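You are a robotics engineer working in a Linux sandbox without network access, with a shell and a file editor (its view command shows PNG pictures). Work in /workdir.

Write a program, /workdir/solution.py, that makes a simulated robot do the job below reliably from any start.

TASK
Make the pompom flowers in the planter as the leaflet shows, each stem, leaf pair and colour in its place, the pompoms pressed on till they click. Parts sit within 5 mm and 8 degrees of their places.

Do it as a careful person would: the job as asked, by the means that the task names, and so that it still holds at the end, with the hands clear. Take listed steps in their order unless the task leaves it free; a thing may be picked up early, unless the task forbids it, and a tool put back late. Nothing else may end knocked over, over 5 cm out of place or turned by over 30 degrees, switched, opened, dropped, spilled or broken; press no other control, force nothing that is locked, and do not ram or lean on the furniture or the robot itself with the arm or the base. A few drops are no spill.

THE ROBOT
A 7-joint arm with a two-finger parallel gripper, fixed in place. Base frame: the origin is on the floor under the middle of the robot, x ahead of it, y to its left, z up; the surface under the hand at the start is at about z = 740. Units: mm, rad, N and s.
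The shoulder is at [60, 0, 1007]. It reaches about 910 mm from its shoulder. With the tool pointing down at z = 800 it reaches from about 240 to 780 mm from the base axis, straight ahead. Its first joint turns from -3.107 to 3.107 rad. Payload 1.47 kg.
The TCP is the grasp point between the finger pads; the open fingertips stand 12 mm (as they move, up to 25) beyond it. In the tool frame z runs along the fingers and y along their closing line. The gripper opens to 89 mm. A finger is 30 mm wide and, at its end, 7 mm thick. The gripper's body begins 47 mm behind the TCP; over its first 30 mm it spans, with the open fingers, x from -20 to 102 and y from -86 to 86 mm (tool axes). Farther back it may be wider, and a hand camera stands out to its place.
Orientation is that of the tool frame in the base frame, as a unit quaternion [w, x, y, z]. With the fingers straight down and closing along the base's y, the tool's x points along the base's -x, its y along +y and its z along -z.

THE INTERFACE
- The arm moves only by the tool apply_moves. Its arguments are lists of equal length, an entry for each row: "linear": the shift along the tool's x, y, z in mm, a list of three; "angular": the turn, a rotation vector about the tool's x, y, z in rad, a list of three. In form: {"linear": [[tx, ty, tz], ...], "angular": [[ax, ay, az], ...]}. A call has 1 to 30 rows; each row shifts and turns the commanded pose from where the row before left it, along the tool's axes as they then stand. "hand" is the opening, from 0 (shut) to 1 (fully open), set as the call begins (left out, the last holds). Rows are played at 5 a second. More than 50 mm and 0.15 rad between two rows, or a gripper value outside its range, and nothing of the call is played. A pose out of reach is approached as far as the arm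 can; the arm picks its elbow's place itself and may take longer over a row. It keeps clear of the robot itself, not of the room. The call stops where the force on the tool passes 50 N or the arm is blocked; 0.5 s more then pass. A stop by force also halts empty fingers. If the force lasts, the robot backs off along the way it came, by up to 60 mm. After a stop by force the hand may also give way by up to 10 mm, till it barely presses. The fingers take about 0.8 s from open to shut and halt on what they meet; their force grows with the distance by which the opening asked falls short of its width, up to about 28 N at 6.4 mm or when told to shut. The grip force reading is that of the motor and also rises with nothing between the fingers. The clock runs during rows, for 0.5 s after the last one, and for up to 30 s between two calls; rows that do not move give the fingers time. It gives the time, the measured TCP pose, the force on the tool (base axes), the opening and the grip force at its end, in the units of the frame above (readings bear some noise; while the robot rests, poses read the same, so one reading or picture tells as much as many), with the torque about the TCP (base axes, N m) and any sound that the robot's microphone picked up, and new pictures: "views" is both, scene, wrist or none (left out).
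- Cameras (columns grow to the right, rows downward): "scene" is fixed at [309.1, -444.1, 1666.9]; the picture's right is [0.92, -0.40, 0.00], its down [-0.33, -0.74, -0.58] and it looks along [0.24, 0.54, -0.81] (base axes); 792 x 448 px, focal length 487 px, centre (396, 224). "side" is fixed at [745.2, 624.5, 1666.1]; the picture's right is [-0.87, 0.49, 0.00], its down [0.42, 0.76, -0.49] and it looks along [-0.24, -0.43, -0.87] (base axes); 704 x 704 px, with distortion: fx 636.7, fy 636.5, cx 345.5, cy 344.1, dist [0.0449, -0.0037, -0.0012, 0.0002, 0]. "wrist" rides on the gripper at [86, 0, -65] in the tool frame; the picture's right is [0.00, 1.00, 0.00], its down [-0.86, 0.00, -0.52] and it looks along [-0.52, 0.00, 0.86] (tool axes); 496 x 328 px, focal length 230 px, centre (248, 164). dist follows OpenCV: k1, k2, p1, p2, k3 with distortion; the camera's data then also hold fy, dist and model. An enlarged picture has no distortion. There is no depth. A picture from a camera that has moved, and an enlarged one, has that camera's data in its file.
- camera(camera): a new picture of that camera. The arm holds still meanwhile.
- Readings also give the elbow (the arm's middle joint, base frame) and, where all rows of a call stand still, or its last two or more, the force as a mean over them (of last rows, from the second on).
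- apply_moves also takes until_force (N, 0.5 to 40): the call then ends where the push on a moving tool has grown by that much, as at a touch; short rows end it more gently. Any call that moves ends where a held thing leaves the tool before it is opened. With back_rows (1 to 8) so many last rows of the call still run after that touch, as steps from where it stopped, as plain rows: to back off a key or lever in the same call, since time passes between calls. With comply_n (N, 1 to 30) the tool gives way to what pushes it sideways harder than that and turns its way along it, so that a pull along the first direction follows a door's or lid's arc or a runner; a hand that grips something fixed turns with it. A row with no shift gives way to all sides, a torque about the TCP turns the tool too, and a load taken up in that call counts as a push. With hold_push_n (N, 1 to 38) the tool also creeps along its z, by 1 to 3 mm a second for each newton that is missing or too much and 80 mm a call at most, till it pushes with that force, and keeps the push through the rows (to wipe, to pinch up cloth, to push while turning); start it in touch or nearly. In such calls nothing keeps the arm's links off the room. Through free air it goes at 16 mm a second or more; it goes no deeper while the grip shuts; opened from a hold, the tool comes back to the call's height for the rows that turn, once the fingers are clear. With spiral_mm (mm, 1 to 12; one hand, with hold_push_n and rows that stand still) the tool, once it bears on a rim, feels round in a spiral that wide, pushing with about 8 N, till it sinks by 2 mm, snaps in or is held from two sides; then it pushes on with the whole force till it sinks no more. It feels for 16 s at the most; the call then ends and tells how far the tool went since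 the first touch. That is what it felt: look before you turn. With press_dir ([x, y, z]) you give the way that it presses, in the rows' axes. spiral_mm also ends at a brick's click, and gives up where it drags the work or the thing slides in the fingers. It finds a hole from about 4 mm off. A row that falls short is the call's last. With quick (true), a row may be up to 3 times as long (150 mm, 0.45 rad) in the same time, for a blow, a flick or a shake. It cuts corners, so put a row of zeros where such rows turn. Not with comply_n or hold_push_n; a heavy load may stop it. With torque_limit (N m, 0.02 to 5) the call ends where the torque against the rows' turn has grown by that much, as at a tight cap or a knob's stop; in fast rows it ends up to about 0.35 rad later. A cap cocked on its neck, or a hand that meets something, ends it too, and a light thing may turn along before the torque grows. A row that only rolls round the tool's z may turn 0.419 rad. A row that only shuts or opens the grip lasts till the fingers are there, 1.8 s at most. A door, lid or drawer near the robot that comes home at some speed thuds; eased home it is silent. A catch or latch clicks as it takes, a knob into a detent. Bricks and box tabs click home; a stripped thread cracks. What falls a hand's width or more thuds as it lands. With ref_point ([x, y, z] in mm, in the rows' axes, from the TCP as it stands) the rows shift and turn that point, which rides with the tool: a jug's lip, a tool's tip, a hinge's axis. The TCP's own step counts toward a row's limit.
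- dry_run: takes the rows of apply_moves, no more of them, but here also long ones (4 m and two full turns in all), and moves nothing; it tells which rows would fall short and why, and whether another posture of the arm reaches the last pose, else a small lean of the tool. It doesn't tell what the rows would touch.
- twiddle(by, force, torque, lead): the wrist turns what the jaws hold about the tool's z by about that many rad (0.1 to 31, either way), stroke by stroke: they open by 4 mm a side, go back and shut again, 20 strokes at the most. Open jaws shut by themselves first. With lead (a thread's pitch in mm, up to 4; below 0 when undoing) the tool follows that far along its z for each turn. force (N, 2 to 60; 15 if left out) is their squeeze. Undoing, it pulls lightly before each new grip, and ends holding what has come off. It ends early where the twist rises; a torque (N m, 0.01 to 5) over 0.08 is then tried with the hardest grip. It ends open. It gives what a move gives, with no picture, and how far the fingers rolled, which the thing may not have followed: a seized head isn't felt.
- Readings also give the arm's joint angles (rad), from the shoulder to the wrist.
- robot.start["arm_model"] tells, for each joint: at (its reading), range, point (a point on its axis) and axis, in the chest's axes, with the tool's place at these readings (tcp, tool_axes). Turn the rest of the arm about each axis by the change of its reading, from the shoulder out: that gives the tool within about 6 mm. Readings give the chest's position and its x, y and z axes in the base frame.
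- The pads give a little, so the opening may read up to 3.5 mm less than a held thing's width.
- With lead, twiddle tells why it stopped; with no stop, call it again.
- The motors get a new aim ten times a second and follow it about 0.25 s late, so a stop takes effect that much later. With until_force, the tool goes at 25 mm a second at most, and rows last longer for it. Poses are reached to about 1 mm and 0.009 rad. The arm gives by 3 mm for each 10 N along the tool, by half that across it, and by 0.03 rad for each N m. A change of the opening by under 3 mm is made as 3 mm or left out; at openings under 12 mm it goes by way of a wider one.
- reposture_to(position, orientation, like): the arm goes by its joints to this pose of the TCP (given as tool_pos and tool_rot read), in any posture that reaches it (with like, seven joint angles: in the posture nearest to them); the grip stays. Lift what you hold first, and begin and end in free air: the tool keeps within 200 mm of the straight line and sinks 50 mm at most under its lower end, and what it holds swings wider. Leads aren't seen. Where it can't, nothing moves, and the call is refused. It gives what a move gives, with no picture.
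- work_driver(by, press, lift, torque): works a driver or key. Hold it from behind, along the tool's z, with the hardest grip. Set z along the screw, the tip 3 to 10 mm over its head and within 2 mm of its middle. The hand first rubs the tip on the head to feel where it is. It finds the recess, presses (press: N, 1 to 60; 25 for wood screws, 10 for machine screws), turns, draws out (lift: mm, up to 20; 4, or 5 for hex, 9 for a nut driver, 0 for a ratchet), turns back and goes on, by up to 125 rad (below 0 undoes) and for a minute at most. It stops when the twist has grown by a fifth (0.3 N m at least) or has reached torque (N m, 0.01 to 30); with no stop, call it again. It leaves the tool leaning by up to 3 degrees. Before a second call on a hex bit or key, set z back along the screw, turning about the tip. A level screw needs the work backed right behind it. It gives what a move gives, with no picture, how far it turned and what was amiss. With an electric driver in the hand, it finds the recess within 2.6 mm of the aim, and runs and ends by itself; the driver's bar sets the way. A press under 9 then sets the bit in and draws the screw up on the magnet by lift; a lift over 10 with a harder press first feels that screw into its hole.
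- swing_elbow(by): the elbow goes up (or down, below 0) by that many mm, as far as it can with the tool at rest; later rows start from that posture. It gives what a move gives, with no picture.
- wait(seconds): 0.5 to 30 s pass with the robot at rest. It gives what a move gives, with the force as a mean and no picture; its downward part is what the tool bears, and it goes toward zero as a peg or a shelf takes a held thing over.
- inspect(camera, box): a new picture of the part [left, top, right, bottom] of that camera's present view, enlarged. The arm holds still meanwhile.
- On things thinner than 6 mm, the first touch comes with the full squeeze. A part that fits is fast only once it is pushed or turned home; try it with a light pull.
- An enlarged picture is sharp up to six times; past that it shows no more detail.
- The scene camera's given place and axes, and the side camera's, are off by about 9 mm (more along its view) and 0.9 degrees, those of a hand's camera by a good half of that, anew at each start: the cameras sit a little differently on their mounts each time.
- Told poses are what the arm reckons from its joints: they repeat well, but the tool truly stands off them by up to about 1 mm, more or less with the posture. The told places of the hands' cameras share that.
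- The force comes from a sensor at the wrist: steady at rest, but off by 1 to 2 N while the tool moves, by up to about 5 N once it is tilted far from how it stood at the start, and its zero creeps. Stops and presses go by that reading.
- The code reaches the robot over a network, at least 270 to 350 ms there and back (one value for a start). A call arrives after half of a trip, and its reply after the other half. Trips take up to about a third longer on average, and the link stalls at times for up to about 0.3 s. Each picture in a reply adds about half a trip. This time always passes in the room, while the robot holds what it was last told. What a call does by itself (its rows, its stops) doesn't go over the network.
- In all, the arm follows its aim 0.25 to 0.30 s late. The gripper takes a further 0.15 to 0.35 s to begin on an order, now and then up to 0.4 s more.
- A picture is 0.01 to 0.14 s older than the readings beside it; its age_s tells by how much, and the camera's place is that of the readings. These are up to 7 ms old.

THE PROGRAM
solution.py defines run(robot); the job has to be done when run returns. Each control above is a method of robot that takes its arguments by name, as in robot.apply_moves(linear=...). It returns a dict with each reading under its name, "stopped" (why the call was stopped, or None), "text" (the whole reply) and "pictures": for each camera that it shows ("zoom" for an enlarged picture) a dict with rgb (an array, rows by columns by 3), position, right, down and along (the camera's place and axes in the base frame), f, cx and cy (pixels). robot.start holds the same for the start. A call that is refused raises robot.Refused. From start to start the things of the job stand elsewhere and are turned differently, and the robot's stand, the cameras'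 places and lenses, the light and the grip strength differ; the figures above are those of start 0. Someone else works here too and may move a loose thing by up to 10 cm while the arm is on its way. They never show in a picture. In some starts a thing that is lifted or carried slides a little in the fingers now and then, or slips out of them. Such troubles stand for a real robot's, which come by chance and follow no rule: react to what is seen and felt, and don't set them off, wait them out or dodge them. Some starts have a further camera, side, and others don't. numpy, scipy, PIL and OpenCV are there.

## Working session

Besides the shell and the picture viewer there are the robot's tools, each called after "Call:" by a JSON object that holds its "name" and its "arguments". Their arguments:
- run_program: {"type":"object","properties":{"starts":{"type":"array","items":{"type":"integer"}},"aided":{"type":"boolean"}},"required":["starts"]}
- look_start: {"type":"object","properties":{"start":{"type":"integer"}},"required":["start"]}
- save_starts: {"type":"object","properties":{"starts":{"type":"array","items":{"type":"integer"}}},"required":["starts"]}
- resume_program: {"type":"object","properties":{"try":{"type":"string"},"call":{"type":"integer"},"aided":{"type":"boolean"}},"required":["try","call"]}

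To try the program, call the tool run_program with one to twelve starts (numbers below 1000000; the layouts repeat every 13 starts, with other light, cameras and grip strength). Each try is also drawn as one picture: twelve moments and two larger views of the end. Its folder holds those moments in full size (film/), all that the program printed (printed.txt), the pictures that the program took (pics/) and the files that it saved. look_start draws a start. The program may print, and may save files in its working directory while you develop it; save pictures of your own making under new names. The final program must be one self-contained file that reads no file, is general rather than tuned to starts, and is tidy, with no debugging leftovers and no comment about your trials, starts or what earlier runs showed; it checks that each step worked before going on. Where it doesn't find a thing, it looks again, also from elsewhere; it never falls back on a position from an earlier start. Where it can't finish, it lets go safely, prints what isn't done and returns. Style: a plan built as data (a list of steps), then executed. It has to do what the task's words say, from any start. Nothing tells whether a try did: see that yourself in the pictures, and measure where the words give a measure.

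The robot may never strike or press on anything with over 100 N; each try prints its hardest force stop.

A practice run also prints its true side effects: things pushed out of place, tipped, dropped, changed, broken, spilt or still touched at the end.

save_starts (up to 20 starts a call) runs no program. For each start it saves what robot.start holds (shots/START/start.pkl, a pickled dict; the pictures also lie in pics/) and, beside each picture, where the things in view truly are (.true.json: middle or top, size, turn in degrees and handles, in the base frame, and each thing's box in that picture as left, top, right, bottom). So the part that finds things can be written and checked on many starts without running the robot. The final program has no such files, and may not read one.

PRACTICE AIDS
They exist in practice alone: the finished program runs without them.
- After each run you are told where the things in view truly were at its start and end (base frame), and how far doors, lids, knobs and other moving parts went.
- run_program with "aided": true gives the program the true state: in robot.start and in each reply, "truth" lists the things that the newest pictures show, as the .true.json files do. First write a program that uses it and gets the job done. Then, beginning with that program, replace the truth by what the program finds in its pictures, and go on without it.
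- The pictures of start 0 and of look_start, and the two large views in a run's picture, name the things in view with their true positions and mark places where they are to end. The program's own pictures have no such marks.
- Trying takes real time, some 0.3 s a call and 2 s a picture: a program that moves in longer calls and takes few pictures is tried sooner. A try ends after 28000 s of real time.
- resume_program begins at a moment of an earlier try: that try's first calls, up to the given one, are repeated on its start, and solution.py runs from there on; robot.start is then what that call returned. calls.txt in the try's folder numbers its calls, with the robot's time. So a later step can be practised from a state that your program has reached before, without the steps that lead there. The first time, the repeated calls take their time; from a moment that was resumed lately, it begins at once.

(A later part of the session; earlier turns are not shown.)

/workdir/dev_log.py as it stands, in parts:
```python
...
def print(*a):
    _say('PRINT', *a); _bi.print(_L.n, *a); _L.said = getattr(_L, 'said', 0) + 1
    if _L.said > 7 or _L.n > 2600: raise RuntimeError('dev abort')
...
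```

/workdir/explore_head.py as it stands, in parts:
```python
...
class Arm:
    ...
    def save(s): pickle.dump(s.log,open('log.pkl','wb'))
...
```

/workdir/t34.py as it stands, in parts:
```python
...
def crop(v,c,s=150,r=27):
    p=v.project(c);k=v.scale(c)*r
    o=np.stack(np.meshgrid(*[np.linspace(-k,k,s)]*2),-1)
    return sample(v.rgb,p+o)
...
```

```bash
cd /workdir && sed -n 1950,2341p solution.py
```

```text
        self.felt = None    # the hold as it follows from touches, without the last picture's say

    @property
    def load(self):
        return Thing(self.kind, self.arm.pose @ self.grip.hold)

    @property
    def empty(self):
        return self.kind is None or not -7 < self.arm.opening - self.grip.width < 4

    def note_hold(self, T):
        """Notes that the load is now at the pose T."""
        self.grip = replace(self.grip, hold=inv(self.arm.pose) @ T)
        self.arm.load = carried(self.grip.hold, self.kind.balls)

    def sighted(self, part, view):
        """The part as a picture shows it just before it is gripped."""
        fit = self.finder.refit(part, [view], 4, (2, 2, 0.3, 0.005, 0.005, 0.03))
        if fit.length < 40:
            return part
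        seen = Thing(part.kind, fit.pose)
        if fit.share < 0.45 or norm(seen.centre - part.centre) > 5:
            raise Trouble(f"the {part.kind.name} isn't where it was")
        return seen

    def from_overhead(self, part, axes):
        """A pompom is placed best by a steep picture, taken with the hand turned as for the grip."""
        direction = from_above(azimuth(axes[:, 0]), 76 * DEG)
        for distance in (160, 220, 280) if part.kind in POMPOMS else ():
            if view := self.eye.look(part.centre, 25, part.centre + distance * direction, axes=axes[None]):
                return self.sighted(part, view)
        return None

    def close_on(self, part, grip):
        """Brings the open fingers round a part and shuts them on it."""
        arm, axes = self.arm, (part.pose @ inv(grip.hold))[:3, :3]
        arm.jaws(grip.opening)
        overhead = self.from_overhead(part, axes)
        part = overhead or part
        arm.travel(shifted(part.pose @ inv(grip.hold), RISE * UP))
        seen = self.sighted(part, self.eye.close_up(part.points, 12))
        part = overhead if overhead and norm(seen.centre - overhead.centre) < 2.5 else seen
        goal = (part.pose @ inv(grip.hold))[:3, 3]
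        arm.ease(np.zeros(3), goal - 2 * UP)
        if norm(arm.pose[:3, 3] - goal) > 3:
            raise Trouble(f"something is in the way of the {part.kind.name}")
        if not -7 < arm.jaws(0) - grip.width < 4:
            raise Trouble(f"the fingers missed the {part.kind.name}")
        return part

    def take(self, part, grip):
        part = self.close_on(part, grip)
        self.kind, self.grip = part.kind, grip
        self.note_hold(part.pose)
        self.felt = self.grip.hold
        self.scene.loose = [other for other in self.scene.loose if norm(other.centre - part.centre) > 8]
        if stopped := self.arm.shift(RISE * UP, 5, until_force=25)["stopped"]:
            raise Trouble(f"the {part.kind.name} doesn't come up: {stopped}")

    def gauge(self, view):
        """Corrects the hold by a picture of the load, which may have slid between the pads. A ball slides farthest."""
        arm, ball = self.arm, self.kind in POMPOMS
        view = replace(view, blind=view.blot(carried(arm.pose, balls_in_view(arm.opening) + [0, 0, 0, 1])))
        across = unit(np.cross(arm.pose[:3, 1], UP))
        frame = pose(np.array([across, np.cross(UP, across), UP]).T, apply(arm.pose, [0, 0, 10]))

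        def fit_from(T, trust):
            return self.finder.refit(Thing(self.kind, T), [view], 3, trust, frame=frame, band=0.8)

        felt = arm.pose @ self.felt
        fit = fit_from(felt, (0.3 if ball else 0.7, 1.5, 1, 0.01, 0.03, 0.02))
        if ball and fit.quality < 0.6:
            slides = [x * across + z * UP for x, z in product(np.arange(-20, 21, 5), repeat=2) if np.hypot(x, z) < 23]
            fits = [fit_from(shifted(felt, slide), (4, 1.5, 4, 0.02, 0.15, 0.05)) for slide in slides]
            slid = max(fits, key=lambda fit: fit.quality - norm((fit.pose - felt)[:3, 3]) / 200)
            if slid.quality > fit.quality + 0.2:
                fit, self.felt = slid, inv(arm.pose) @ slid.pose
        if self.empty or fit.share < 0.5:
            raise Trouble(f"the {self.kind.name} isn't seen in the fingers")
        if ball and norm((fit.pose - felt)[:3, 3]) > 10:
            raise Trouble(f"the {self.kind.name} has rolled in the fingers")
        self.note_hold(fit.pose)

    def let_go(self, rise):
        """Opens the fingers and draws straight up."""
        arm = self.arm
        arm.jaws(arm.opening + 14)
        self.kind, arm.load = None, NO_LOAD
        if stopped := arm.shift(rise * UP, 5, until_force=6)["stopped"]:
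            raise Trouble("the hand doesn't come free: " + stopped)

    def lay_down(self):
        """Lays the load on free table, upright if the grip allows."""
        arm, kind = self.arm, self.kind
        places = self.planner.table_places(kind, self.load.centre)
        _, tool = self.planner.best_place(self.grip, *places(self.grip), RISE)
        if tool is None:
            raise Trouble(f"no place is found for the {kind.name}")
        arm.travel(shifted(tool, 15 * UP))
        if self.empty:
            raise Trouble(f"the {kind.name} slipped out of the fingers")
        arm.shift(-20 * UP, 1.5, until_force=3)
        self.scene.loose.append(replace(self.load, doubt=np.inf))
        self.let_go(RISE)

    def drag(self, part):
        """Draws a part that leaves no room for the fingers into the open, with their shut tips."""
        arm = self.arm
        tool, shift = self.planner.drag(part)
        arm.jaws(0)
        arm.travel(shifted(tool, 25 * UP))
        arm.shift(-28 * UP, 1.5, until_force=3)
        arm.shift(shift, 2.5, hold_push_n=3, press_dir=(-arm.pose[2, :3]).tolist(), until_force=7)
        arm.shift(RISE * UP, 5, until_force=6)
        part.pose, part.doubt = shifted(part.pose, 0.7 * shift), np.inf

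    def rearrange(self, part, picks):
        """Lays a part down so that it is handier. A ball can be taken any way round, if need be."""
        self.scene.unhandy.append(replace(part))
        places = self.planner.table_places(part.kind, part.centre)
        grip = self.planner.choose(picks, places, RISE)
        if grip is None and part.kind in POMPOMS and part.tilt > 0.01:
            part.pose = pose(p=part.centre - part.kind.middle)
            self.rearrange(part, self.planner.picks(part, RISE))
        elif grip is None:
            self.drag(part)
        else:
            self.take(part, grip)
            self.lay_down()

    def free(self):
        """Draws the hand up out of the way, lays down what it holds, and opens it."""
        arm = self.arm
        if self.empty:
            self.kind, arm.load = None, NO_LOAD
            arm.jaws(arm.opening + 14)
        arm.shift(np.clip(SKY - arm.lowest(arm.pose), 0, 110) * UP, 5, until_force=10)
        if self.kind:
            self.lay_down()
        arm.shift(np.clip(SKY - arm.lowest(arm.pose), 0, 250) * UP, until_force=10)
        arm.jaws(FULL_OPEN)


# ---------------------------------------------------------------- building the flowers

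# Where a part that doesn't go in at once is tried next, along the tool's x and y.
FEELING = [(0, 0), (0, 0), (1.6, 0), (-1.6, 0), (0, 1.6), (0, -1.6), (3.2, 0), (-3.2, 0)]


class Builder:
    """Carries out the steps of the plan."""

    def __init__(self, robot):
        self.scene = Scene()
        self.arm = Arm(robot, self.scene.solids)
        self.eye = Eye(self.arm)
        self.finder = Finder(self.eye, self.scene)
        self.planner = Planner(self.arm, self.scene)
        self.hand = Hand(self.finder, self.planner)
        self.clicked = set()
        self.turns, self.troubles = Counter(), Counter()

    def yaw_error(self, step):
        return wrap(azimuth(self.scene.planted[step][:3, 0]) - step.yaw * DEG, np.pi)

    def done(self, step):
        if step not in self.scene.planted:
            return False
        if step.kind is LEAF:
            return abs(self.yaw_error(step)) < min(3.5 + 0.25 * self.turns[step], 6.5) * DEG
        return step.kind in STEMS or step in self.clicked

    def advance(self, step):
        """Does the next thing that the step lacks."""
        if step not in self.scene.planted:
            self.clicked.discard(step)
            self.fetch(step)
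            self.mount(step)
        elif step.kind is LEAF:
            self.turn_flower(step)
        else:
            self.press(step)

    def work_through(self, steps):
        """Works till the steps are done and a look at the whole row bears it out. False if it gives up."""
        checked = False
        while True:
            step = next((step for step in steps if not self.done(step)), None)
            if step is None and checked:
                return True
            if self.troubles[step] > 7:
                return False
            try:
                if self.scene.stale:
                    self.hand.free()
                    self.finder.survey()
                elif step:
                    self.advance(step)
                else:
                    self.finder.check_row()
                checked = step is None
            except (Trouble, self.arm.robot.Refused) as trouble:
                print(f"{step or 'checking the row'}: {trouble}")
                self.troubles[step] += 1
                self.scene.stale, checked = True, False

    def hover_height(self, kind, grip):
        """How high a part so held must stay for the camera to see the place below it; None if none will do."""
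        heights = np.array([40, 55, 75, 100.0])
        balls = np.vstack([balls_in_view(grip.width), carried(grip.hold, kind.balls)])
        seen = self.eye.sees(apply(grip.hold, -np.outer(heights, UP)), 1.0, balls)
        return heights[seen.argmax()] if seen.any() else None

    def camouflage(self, step):
        """For each 10 degrees of the camera's bearing, a cost for green behind the end of the step's stem."""
        scene = self.scene
        if step.kind not in POMPOMS:
            return np.zeros(36)
        stem = Thing(step.stem.kind, scene.planter @ step.stem.place)
        ways = from_above(np.arange(0, 360, 10) * DEG, np.array([48, 57, 66]) * DEG)
        behind = apply(stem.pose, stem.kind.length * UP) - np.multiply.outer(np.arange(20, 140, 4), ways)
        gaps = [part.distance(behind).min(0) for part in scene.parts(but=stem) if part.kind not in POMPOMS]
        return np.clip(1 - np.min(gaps + [np.full(len(ways), 12)], 0) / 12, 0, 1).reshape(3, 36).sum(0)

    def places(self, step):
        """A function that gives, for a grip, tool poses that put the part in its place, and their costs.
        A leaf pair may be let go a little early; it slides down the rest of the way."""
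        if step.kind is LEAF:
            yaws, lifts = np.array(list(product((0, np.pi), (0.5, 6, 13, 20)))).T
        else:
            yaws, lifts = np.arange(0, 360, 10) * DEG, np.zeros(36)
        poses = self.scene.planter @ step.place @ pose(turn(np.outer(yaws, UP)), np.outer(lifts, UP))
        camouflage = self.camouflage(step)

        def places(grip):
            tools = poses @ inv(grip.hold)
            return tools, lifts / 8 + camouflage[np.round(azimuth(tools[:, :3, 0]) / (10 * DEG)).astype(int)]

        return places

    def fetch(self, step):
        """Takes a part for the step, in a grip that it can be mounted with."""
        kind = step.kind
        for _ in range(9):
            part = self.finder.locate(kind)
            picks = self.planner.picks(part, RISE)
            ready = kind not in POMPOMS or part.tilt < 0.01 and part.doubt < np.inf
            fit = [replace(grip, cost=grip.cost + height / 60) for grip in picks
                   if ready and grip.firm and (height := self.hover_height(kind, grip))]
            if grip := self.planner.choose(fit, self.places(step), step.stroke + 40):
                return self.hand.take(part, grip)
            self.hand.rearrange(part, picks)
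        raise Trouble(f"the {kind.name} can't be stood up")

    def aim(self, step, view):
        """Where the view shows the hole or the stem's end, and the way up from there; None if it doesn't."""
        scene, palette = self.scene, self.finder.palette
        if step.kind in STEMS:
            rim = hole_rim(scene.planter, step.hole)
            pixel = find_hole(view, palette, rim, 5)
            return None if pixel is None else (view.at_height(pixel, rim[2]) + 0.8 * UP, UP)
        stem = step.stem.kind
        foot = scene.planter @ step.stem.place
        trust = (1.5, 1.5, 0.3, 0.03, 0.03, 1e-5)
        fit = self.finder.refit(Thing(stem, foot), [view], 5, trust, frame=pose(p=foot[:3, 3]))
        return (apply(fit.pose, stem.length * UP), fit.pose[:3, 2]) if fit.share > 0.5 else None

    def line_up(self, step):
        """Holds the part upright over its place. Gives the entry, the way up from it, and how far
        above its place the part is to be let go."""
        arm, hand, scene = self.arm, self.hand, self.scene
        for attempt in range(5):
            tools, costs = self.places(step)(hand.grip)
            place = apply(scene.planter, step.place[:3, 3])
            over_it = norm((hand.load.pose[:3, 3] - place)[:2]) < 20
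            costs = costs + over_it * 3 * norm(rotvec(tools[:, :3, :3] @ arm.pose[:3, :3].T))
            _, tool = self.planner.best_place(hand.grip, tools, costs, step.stroke + 40)
            if tool is None:
                raise Trouble(f"the {step.kind.name} can't be brought to its place in this grip")
            lift = (tool @ hand.grip.hold)[2, 3] - place[2]
            if not over_it:
                arm.travel(arm.above(tool, SKY - arm.lowest(tool)))
                if attempt == 0 and not self.finder.planter_in_place(self.eye.picture()):
                    self.finder.find_planter_again()
                    continue
            arm.travel(arm.above(tool, step.stroke - lift + (self.hover_height(step.kind, hand.grip) or 55)))
            view = self.eye.close_up(np.vstack([hand.load.points, place + step.stroke * UP,
                                                hole_rim(scene.planter, step.hole)]), 8)
            hand.gauge(view)
            target = self.aim(step, view)
            if target is None:
                self.finder.find_planter_again()
            elif step.kind in POMPOMS or hand.load.tilt < 1.5 * DEG:
                return *target, lift
        raise Trouble(f"the {step.kind.name} can't be lined up with its place")

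    def lower(self, entry, axis, stroke):
        """Lowers the load onto the entry and on, first gently, then firmly.
        Gives how deep it went, and whether it came to bear there."""
        arm, hand = self.arm, self.hand
        arm.ease(hand.grip.hold[:3, 3], entry)
        end = stroke + (0 if hand.kind is LEAF else 4)
        for force in (4, 9):
            depth = (entry - hand.load.pose[:3, 3]) @ axis
            stopped = arm.shift((depth - end) * axis, 2, until_force=force)["stopped"]
            depth = (entry - hand.load.pose[:3, 3]) @ axis
            if hand.empty:
                raise Trouble(f"the {hand.kind.name} slipped out of the fingers")
            if not stopped or depth > stroke - 5:
                break
        return depth, bool(stopped)

    def mount(self, step):
        """Puts the held part in its place, lets go and looks whether it is there."""
        arm, hand, scene, snaps = self.arm, self.hand, self.scene, self.arm.snaps
        for x, y in FEELING:
            entry, axis, lift = self.line_up(step)
            entry = entry + arm.pose[:3, :2] @ [x, y] * [1, 1, 0]
            depth, bears = self.lower(entry, axis, step.stroke - lift)
            if depth > step.stroke - lift - 6.5 and (bears or step.kind not in POMPOMS):
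                break
            if depth < 4 or step.kind in STEMS:     # a touch beside the entry tells how low the part hangs
                hand.felt = inv(arm.pose) @ shifted(hand.load.pose, (depth - 0.5) * UP)
            arm.shift(max(15, depth + 15) * axis, 3, until_force=8)
        else:
            if step.kind in POMPOMS:    # laid down askew, it will show where its socket truly is
                hand.note_hold(hand.load.pose @ pose(turn(hand.grip.hold[1, :3] * 55 * DEG)))
            raise Trouble(f"the {step.kind.name} doesn't go on")
        scene.planted[step] = step.place
        if step.kind in POMPOMS and arm.snaps > snaps:
            self.clicked.add(step)
        hand.let_go(depth + 45)
        self.confirm(step)

    def confirm(self, step):
        view = self.eye.close_up(self.scene.planted_part(step).points, 15)
        if not (self.finder.inspect(step, [view]) or self.finder.inspect_closely(step)):
            raise Trouble(f"the {step.kind.name} isn't seen in its place")

    def press(self, step):
        """Presses a pompom down with the shut fingers, each time harder, till it clicks."""
        arm, snaps = self.arm, self.arm.snaps
        top = self.scene.planted_part(step).centre + (POMPOM_RADIUS + CLICK_STROKE) * UP
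        tools = pose(hand_down(np.arange(0, 360, 10) * DEG), top + (fingertip(0) + 8) * UP)
        costs = norm(rotvec(tools[:, :3, :3] @ arm.pose[:3, :3].T))
        _, tool = self.planner.best_place(Grip(np.eye(4), 0, 0), tools, costs, 20)
        if tool is None:
            raise Trouble(f"the {step.kind.name} can't be reached from above")
        arm.jaws(0)
        arm.travel(shifted(tool, 8 * UP))
        arm.ease(fingertip(0) * UP, top + 2 * UP)
        for force in (12, 24, 38):
            if arm.snaps == snaps:
                gap = apply(arm.pose, fingertip(0) * UP)[2] - top[2]
                arm.shift(-(gap + 8 + 0.3 * force) * UP, 1, until_force=force)
        arm.shift(60 * UP, 5)
        if arm.snaps == snaps:
            raise Trouble(f"the {step.kind.name} doesn't click")
        self.clicked.add(step)
        self.confirm(step)

    def turn_flower(self, step):
        """A leaf pair that has swung aside is turned back with its stem, by the top of the flower."""
        arm, scene = self.arm, self.scene
        self.turns[step] += 1
        if self.turns[step] > 20:
            raise Trouble("the leaves don't stay as they are turned")
        top = scene.flower(step.hole)[-1]
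        part = scene.planted_part(step.stem if top is step else top)
        grip = min(self.planner.picks(part, RISE), key=lambda grip: grip.cost, default=None)
        if grip is None:
            raise Trouble("the flower can't be gripped")
        about = pose(p=self.hand.close_on(part, grip).centre)
        arm.line(about @ pose(turn(-self.yaw_error(step) * UP)) @ inv(about) @ arm.pose, until_force=8)
        self.hand.let_go(RISE + 20)
        if not self.finder.inspect_closely(step):
            raise Trouble("the leaves aren't seen")


def run(robot):
    builder = Builder(robot)
    arm = builder.arm
    arm.square_up(pose(hand_down(np.pi / 2 * np.sign(-arm.joints[6])), [480, arm.pose[1, 3] / 2, SKY + 110]))
    for count in accumulate(map(len, PANELS)):
        if not builder.work_through(PLAN[:count]):
            break
    try:
        builder.hand.free()
    except (Trouble, robot.Refused) as trouble:
        print(f"The hand isn't free: {trouble}")
    undone = [str(step) for step in PLAN if not builder.done(step)]
    print("Not done: " + ", ".join(undone) if undone else "All five flowers are built.")
```

```bash
cd /workdir && ls runs/036_start311 runs/036_start311/film; cat runs/036_start311/printed.txt
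```

```text
runs/036_start311:
calls.txt
film
film.png
pics
printed.txt
solution.py

runs/036_start311/film:
00_0s.png
01_87s.png
02_202s.png
03_397s.png
04_760s.png
05_1047s.png
06_1611s.png
07_2202s.png
08_2857s.png
09_3342s.png
10_3906s.png
11_4530s.png
leaf pair at hole 5: the leaf pair doesn't come up: stopped in row 7: the held thing left the tool; the commanded pose is now the measured one
leaf pair at hole 4: stopped on the way: stopped in row 7: the held thing left the tool; the commanded pose is now the measured one
orange pompom at hole 5: stopped on the way: stopped in row 19: the held thing left the tool; the commanded pose is now the measured one
orange pompom at hole 5: no orange pompom is found
orange pompom at hole 5: no orange pompom is found
orange pompom at hole 5: no orange pompom is found
orange pompom at hole 5: no orange pompom is found
orange pompom at hole 5: no orange pompom is found
orange pompom at hole 5: no orange pompom is found
orange pompom at hole 5: no orange pompom is found
Not done: orange pompom at hole 5, pink pompom at hole 2, red pompom at hole 4
```

```bash
cd /workdir && ls runs/036_start300/film && python3 -c "
from PIL import Image
import glob
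for s in (300,):
    f=sorted(glob.glob(f'runs/036_start{s}/film/*.png'))[-1]
    print(f, Image.open(f).size, Image.open(f'runs/036_start{s}/film.png').size)
" && sed -n 800,850p solution.py; ls v | grep -i leaf | head -20
```

```text
00_0s.png
01_74s.png
02_177s.png
03_361s.png
04_690s.png
05_959s.png
06_1188s.png
07_1632s.png
08_2240s.png
09_2753s.png
10_3216s.png
11_3648s.png
runs/036_start300/film/11_3648s.png (640, 400) (1280, 1000)

    @property
    def place(self):
        """The part's pose in the planter's frame."""
        entry = 0.0 if self.kind in STEMS else self.stem.kind.length - HOLE_DEPTH
        return pose(turn(self.yaw * DEG * UP), [HOLE_PITCH * self.hole, 0, entry - self.stroke])


PANELS = [
    [Step(SHORT, 0)],
    [Step(MEDIUM, -2), Step(MEDIUM, 2)],
    [Step(LONG, -1), Step(LONG, 1)],
    [Step(LEAF, -2, 35), Step(LEAF, 2, 35), Step(LEAF, -1, -35), Step(LEAF, 1, -35)],
    [Step(BLUE, 0)],
    [Step(YELLOW, -2), Step(ORANGE, 2)],
    [Step(PINK, -1), Step(RED, 1)],
]
PLAN = [step for panel in PANELS for step in panel]


# ---------------------------------------------------------------- the kit's colours

# Log red/green and log blue/green, less those of the table.
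TINTS = {BLUE: (-0.46, 0.81), PINK: (0.84, 0.46), RED: (1.8, 0.35), ORANGE: (0.86, -1.08), YELLOW: (0.42, -1.58)}
BEAD_TINT = np.array([0.3, -0.22])


def chroma(rgb):
    logs = np.log(rgb + 4)
    return logs[..., ::2] - logs[..., 1:2]


class Palette:
    """Tells things by their colour against the table's, which takes out the camera's cast."""

    def __init__(self, views):
        self.table_chroma = np.median(np.vstack([chroma(view.smooth)[:200, 100:400].reshape(-1, 2)
                                                 for view in views]), axis=0)

    def tint(self, rgb):
        return chroma(rgb) - self.table_chroma

    def green(self, view):
        """Stems and leaves. Where they shine they lack red only."""
        red, blue = np.moveaxis(self.tint(view.smooth), -1, 0)
        shiny = ndimage.binary_erosion((red < -0.11) & (blue < 0.04) & (view.smooth[..., 1] > 50))
        return (shiny | (red < -0.17) & (blue < -0.17)).astype(np.float32)

    def vivid(self, view):
        """Pompoms: strong colours other than green and brown."""
        red, blue = np.moveaxis(self.tint(view.smooth), -1, 0)
leaf_a.png
leaf_b.png
```

View /workdir/runs/036_start307/film.png

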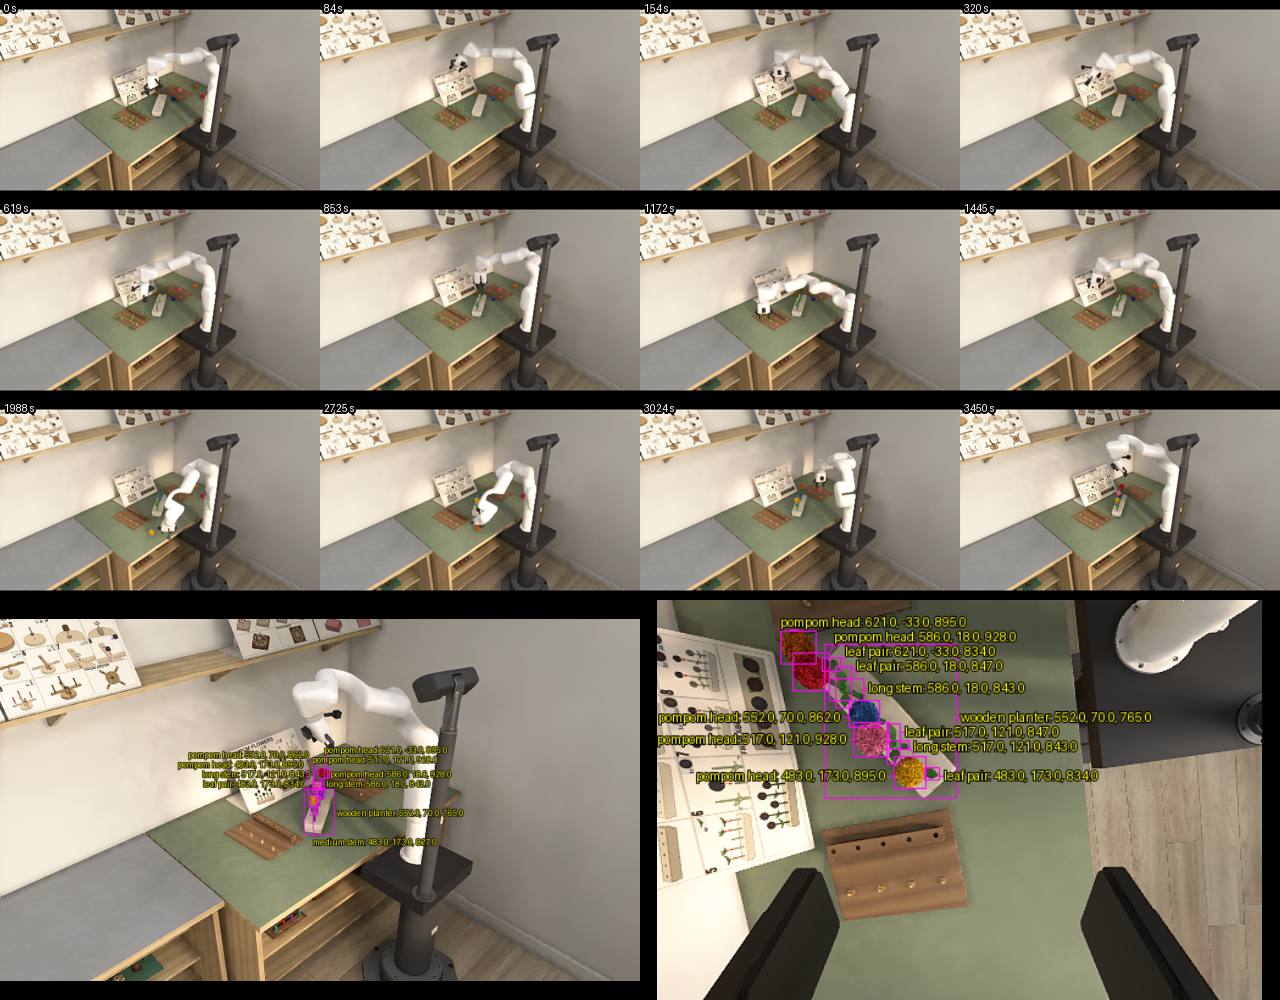

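```bash
cd /workdir && python3 -c "
from PIL import Image, ImageDraw
M=Image.new('RGB',(3*620,4*400))
for i,s in enumerate(range(300,312)):
    im=Image.open(f'runs/036_start{s}/film.png').convert('RGB').crop((650,600,1270,1000))
    ImageDraw.Draw(im).text((5,5),str(s),fill=(255,255,255))
    M.paste(im,((i%3)*620,(i//3)*400))
M.save('v/ends036.png')
"; ls shots | head -40; ls shots/0 shots/0/pics; ls v | wc -l; ls -t v | tail -40
```

```text
0
1
10
11
12
2
3
4
5
6
7
8
9
shots/0:
pics
start.pkl

shots/0/pics:
000_scene.json
000_scene.png
000_scene.true.json
000_side.json
000_side.png
000_side.true.json
000_wrist.json
000_wrist.png
000_wrist.true.json
12
ends036.png
a.png
b0.txt
b1.txt
1.txt
0.txt
c.png
b.png
leaf_b.png
leaf_a.png
scenes_b.png
scenes_a.png
```

View /workdir/v/ends036.png

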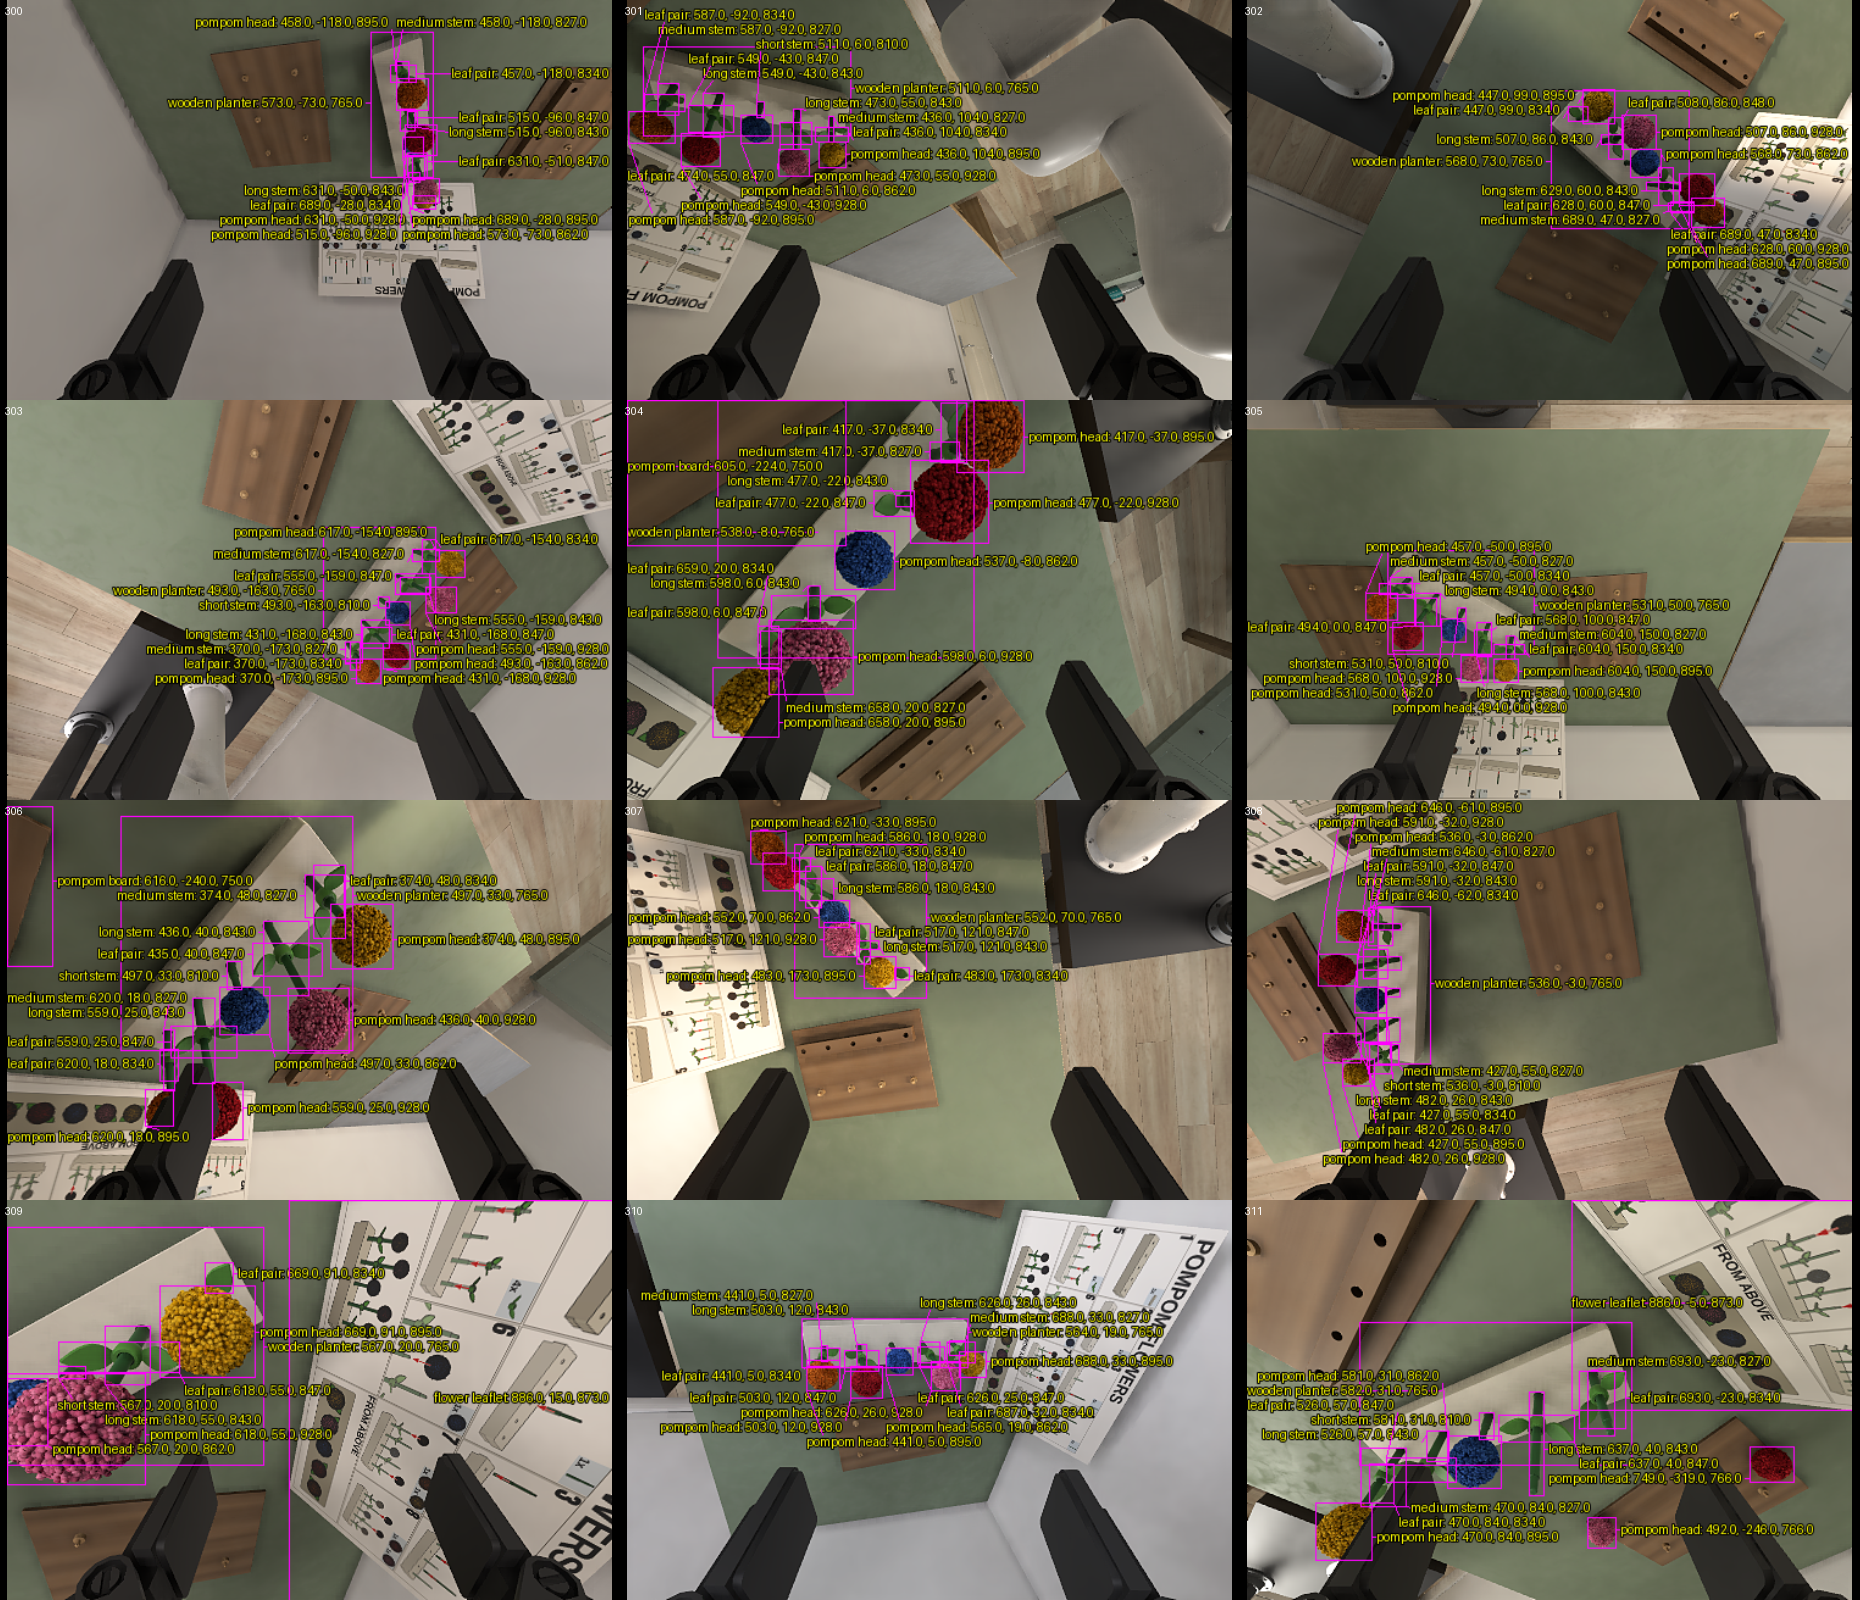

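View /workdir/v/leaf_a.png

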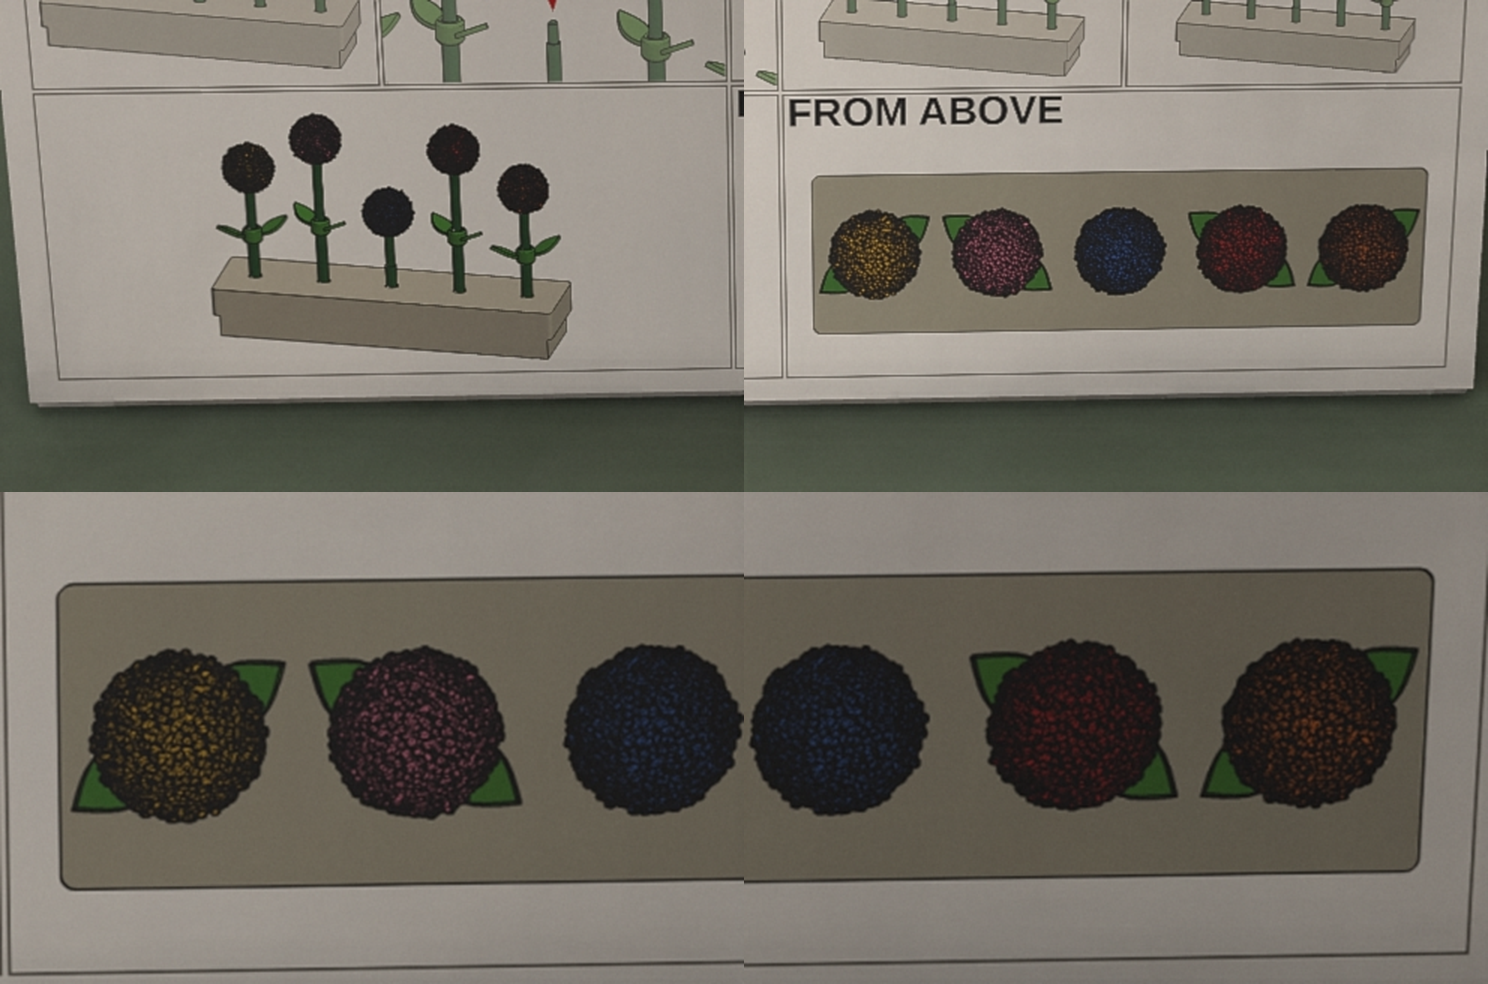

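View /workdir/v/leaf_b.png

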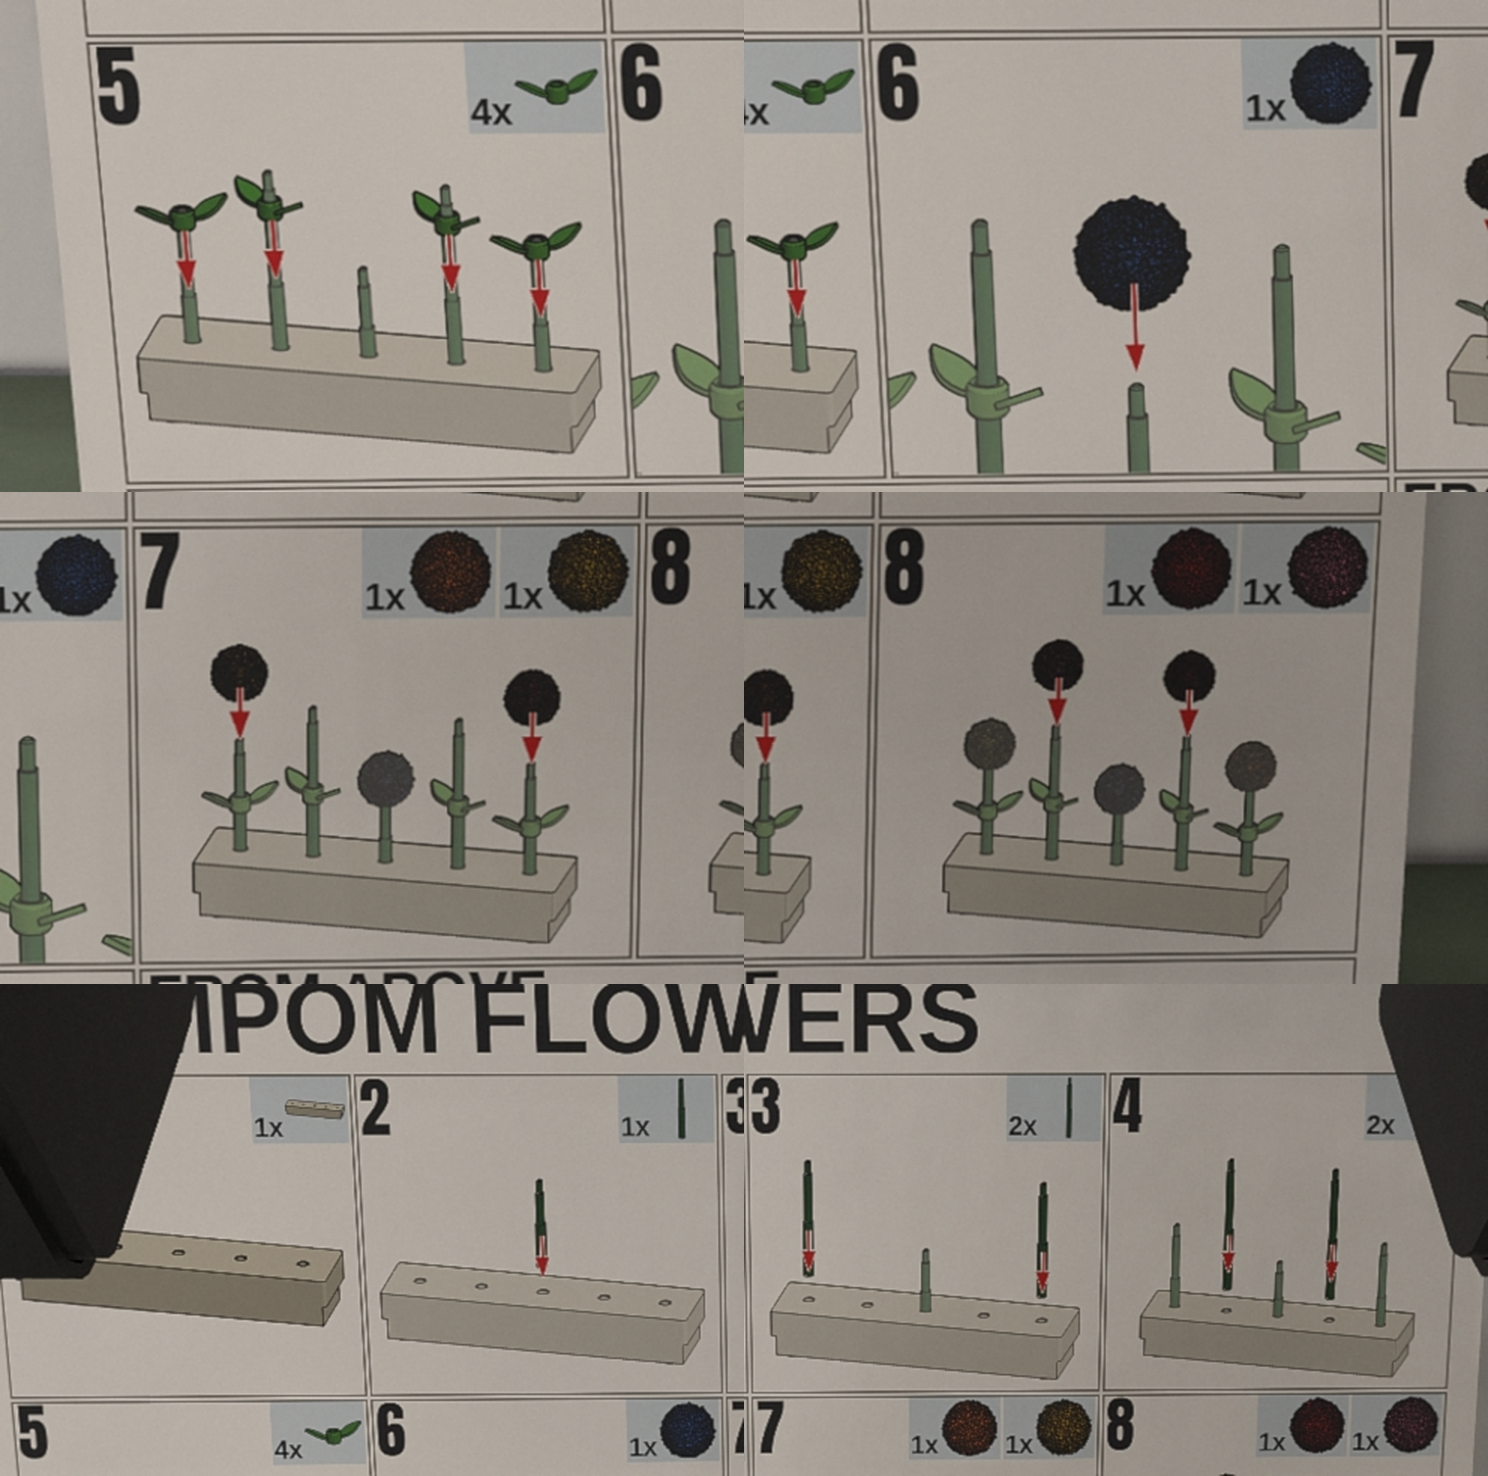

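```bash
cd /workdir && ls runs | tr '\n' ' '; echo; ls pics | head; ls *.png *.md *.txt 2>/dev/null; cat shots/0/pics/000_scene.true.json | head -c 3000
```

```text
002_start0 003_start0 004_start1 004_start22 004_start4 004_start7 005_start8 005_start9 006_start9 007_start9 008_start9 009_start0 009_start1 009_start11 009_start18 009_start2 009_start20 009_start29 009_start4 009_start6 009_start8 010_start0 011_start0 012_start0 013_start0 014_start0 015_start0 016_start0 016_start2 016_start8 016_start9 017_start0 017_start3 018_start0 018_start10 018_start12 018_start3 018_start5 018_start7 019_start7 020_start7 021_start7 022_start1 022_start11 022_start2 022_start4 022_start6 022_start7 022_start8 022_start9 023_start105 023_start106 023_start107 023_start108 023_start109 023_start110 023_start111 023_start112 023_start113 023_start114 023_start115 023_start116 024_start117 024_start118 024_start119 024_start120 024_start121 024_start122 024_start123 024_start124 024_start125 024_start126 025_start120 026_start130 026_start131 026_start132 026_start133 026_start134 026_start135 026_start136 026_start137 026_start138 026_start139 027_start140 027_start141 027_start142 027_start143 027_start147 027_start151 028_start142 029_start156 029_start157 029_start158 029_start159 029_start160 029_start161 029_start162 029_start163 029_start164 029_start165 029_start167 029_start168 030_start200 030_start201 030_start202 030_start203 030_start204 030_start205 030_start206 030_start207 030_start208 030_start209 030_start210 030_start211 031_start210 032_start210 033_start202 033_start203 033_start206 033_start207 033_start209 033_start210 034_start209 035_start209 036_start300 036_start301 036_start302 036_start303 036_start304 036_start305 036_start306 036_start307 036_start308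 036_start309 036_start310 036_start311 
{"time_s": 0.0, "things": [{"name": "wooden planter", "centre": [526.0, 86.0, 765.0], "size": [310.0, 82.0, 50.0], "yaw": 122.0, "tilt": 0, "foot_top_z": [740.0, 790.0], "box": [333, 204, 472, 304]}, {"name": "medium stem", "centre": [562.0, 318.0, 807.0], "size": [10.0, 10.0, 122.0], "yaw": -94.0, "tilt": 0, "foot_top_z": [746.0, 868.0], "box": [372, 145, 378, 176]}, {"name": "leaf pair", "centre": [743.0, 449.0, 756.0], "size": [68.0, 17.0, 21.0], "yaw": 7.0, "tilt": 0, "foot_top_z": [746.0, 767.0], "box": [409, 116, 431, 128]}, {"name": "long stem", "centre": [729.0, 307.0, 823.0], "size": [10.0, 10.0, 155.0], "yaw": -94.0, "tilt": 0, "foot_top_z": [746.0, 901.0], "box": [437, 116, 444, 159]}, {"name": "leaf pair", "centre": [692.0, 344.0, 756.0], "size": [68.0, 17.0, 21.0], "yaw": -2.0, "tilt": 0, "foot_top_z": [746.0, 767.0], "box": [407, 148, 431, 159]}, {"name": "short stem", "centre": [674.0, 310.0, 790.0], "size": [10.0, 10.0, 89.0], "yaw": -94.0, "tilt": 0, "foot_top_z": [746.0, 835.0], "box": [416, 143, 421, 164]}, {"name": "long stem", "centre": [506.0, 322.0, 823.0], "size": [10.0, 10.0, 155.0], "yaw": -94.0, "tilt": 0, "foot_top_z": [746.0, 901.0], "box": [348, 140, 356, 182]}, {"name": "leaf pair", "centre": [665.0, 450.0, 756.0], "size": [68.0, 17.0, 21.0], "yaw": -125.0, "tilt": 0, "foot_top_z": [746.0, 767.0], "box": [389, 120, 398, 138]}, {"name": "medium stem", "centre": [618.0, 314.0, 807.0], "size": [10.0, 10.0, 122.0], "yaw": -94.0, "tilt": 0, "foot_top_z": [746.0, 868.0], "box": [395, 139, 399, 170]}, {"name": "leaf pair", "centre": [532.0, 475.0, 756.0], "size": [68.0, 17.0, 21.0], "yaw": 65.0, "tilt": 0, "foot_top_z": [746.0, 767.0], "box": [339, 129, 347, 147]}, {"name": "pompom head", "centre": [628.0,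 -302.0, 766.0], "size": [42.0, 42.0, 41.0], "yaw": -179.0, "tilt": 0, "foot_top_z": [746.0, 787.0], "box": [525, 387, 552, 414]}, {"name": "pompom head", "centre": [493.0, -206.0, 766.0], "size": [42.0, 42.0, 41.0], "yaw": -6.0, "tilt": 0, "foot_top_z": [746.0, 787.0], "box": [435, 369, 460, 395]}, {"name": "pompom head", "centre": [570.0, -257.0, 766.0], "size": [42.0, 42.0, 41.0], "yaw": 18.0, "tilt": 0, "foot_top_z": [746.0, 787.0], "box": [485, 377, 511, 404]}, {"name": "pompom head", "centre": [663.0, -205.0, 766.0], "size": [42.0, 42.0, 41.0], "yaw": 95.0, "tilt": 0, "foot_top_z": [746.0, 787.0], "box": [514, 333, 539, 358]}, {"name": "pompom head", "centre": [707.0, -302.0, 766.0], "size": [42.0, 42.0, 41.0], "yaw": -151.0, "tilt": 0, "foot_top_z": [746.0, 787.0], "box": [562, 370, 589, 397]}, {"name": "stem board", "centre": [622.0, 374.0, 754.0], "size": [210.0, 290.0, 28.0], "yaw": -94.0, "tilt": 0, "foot_top_z": [740.0, 768.0], "box": [325, 120, 457, 204]}]}
```

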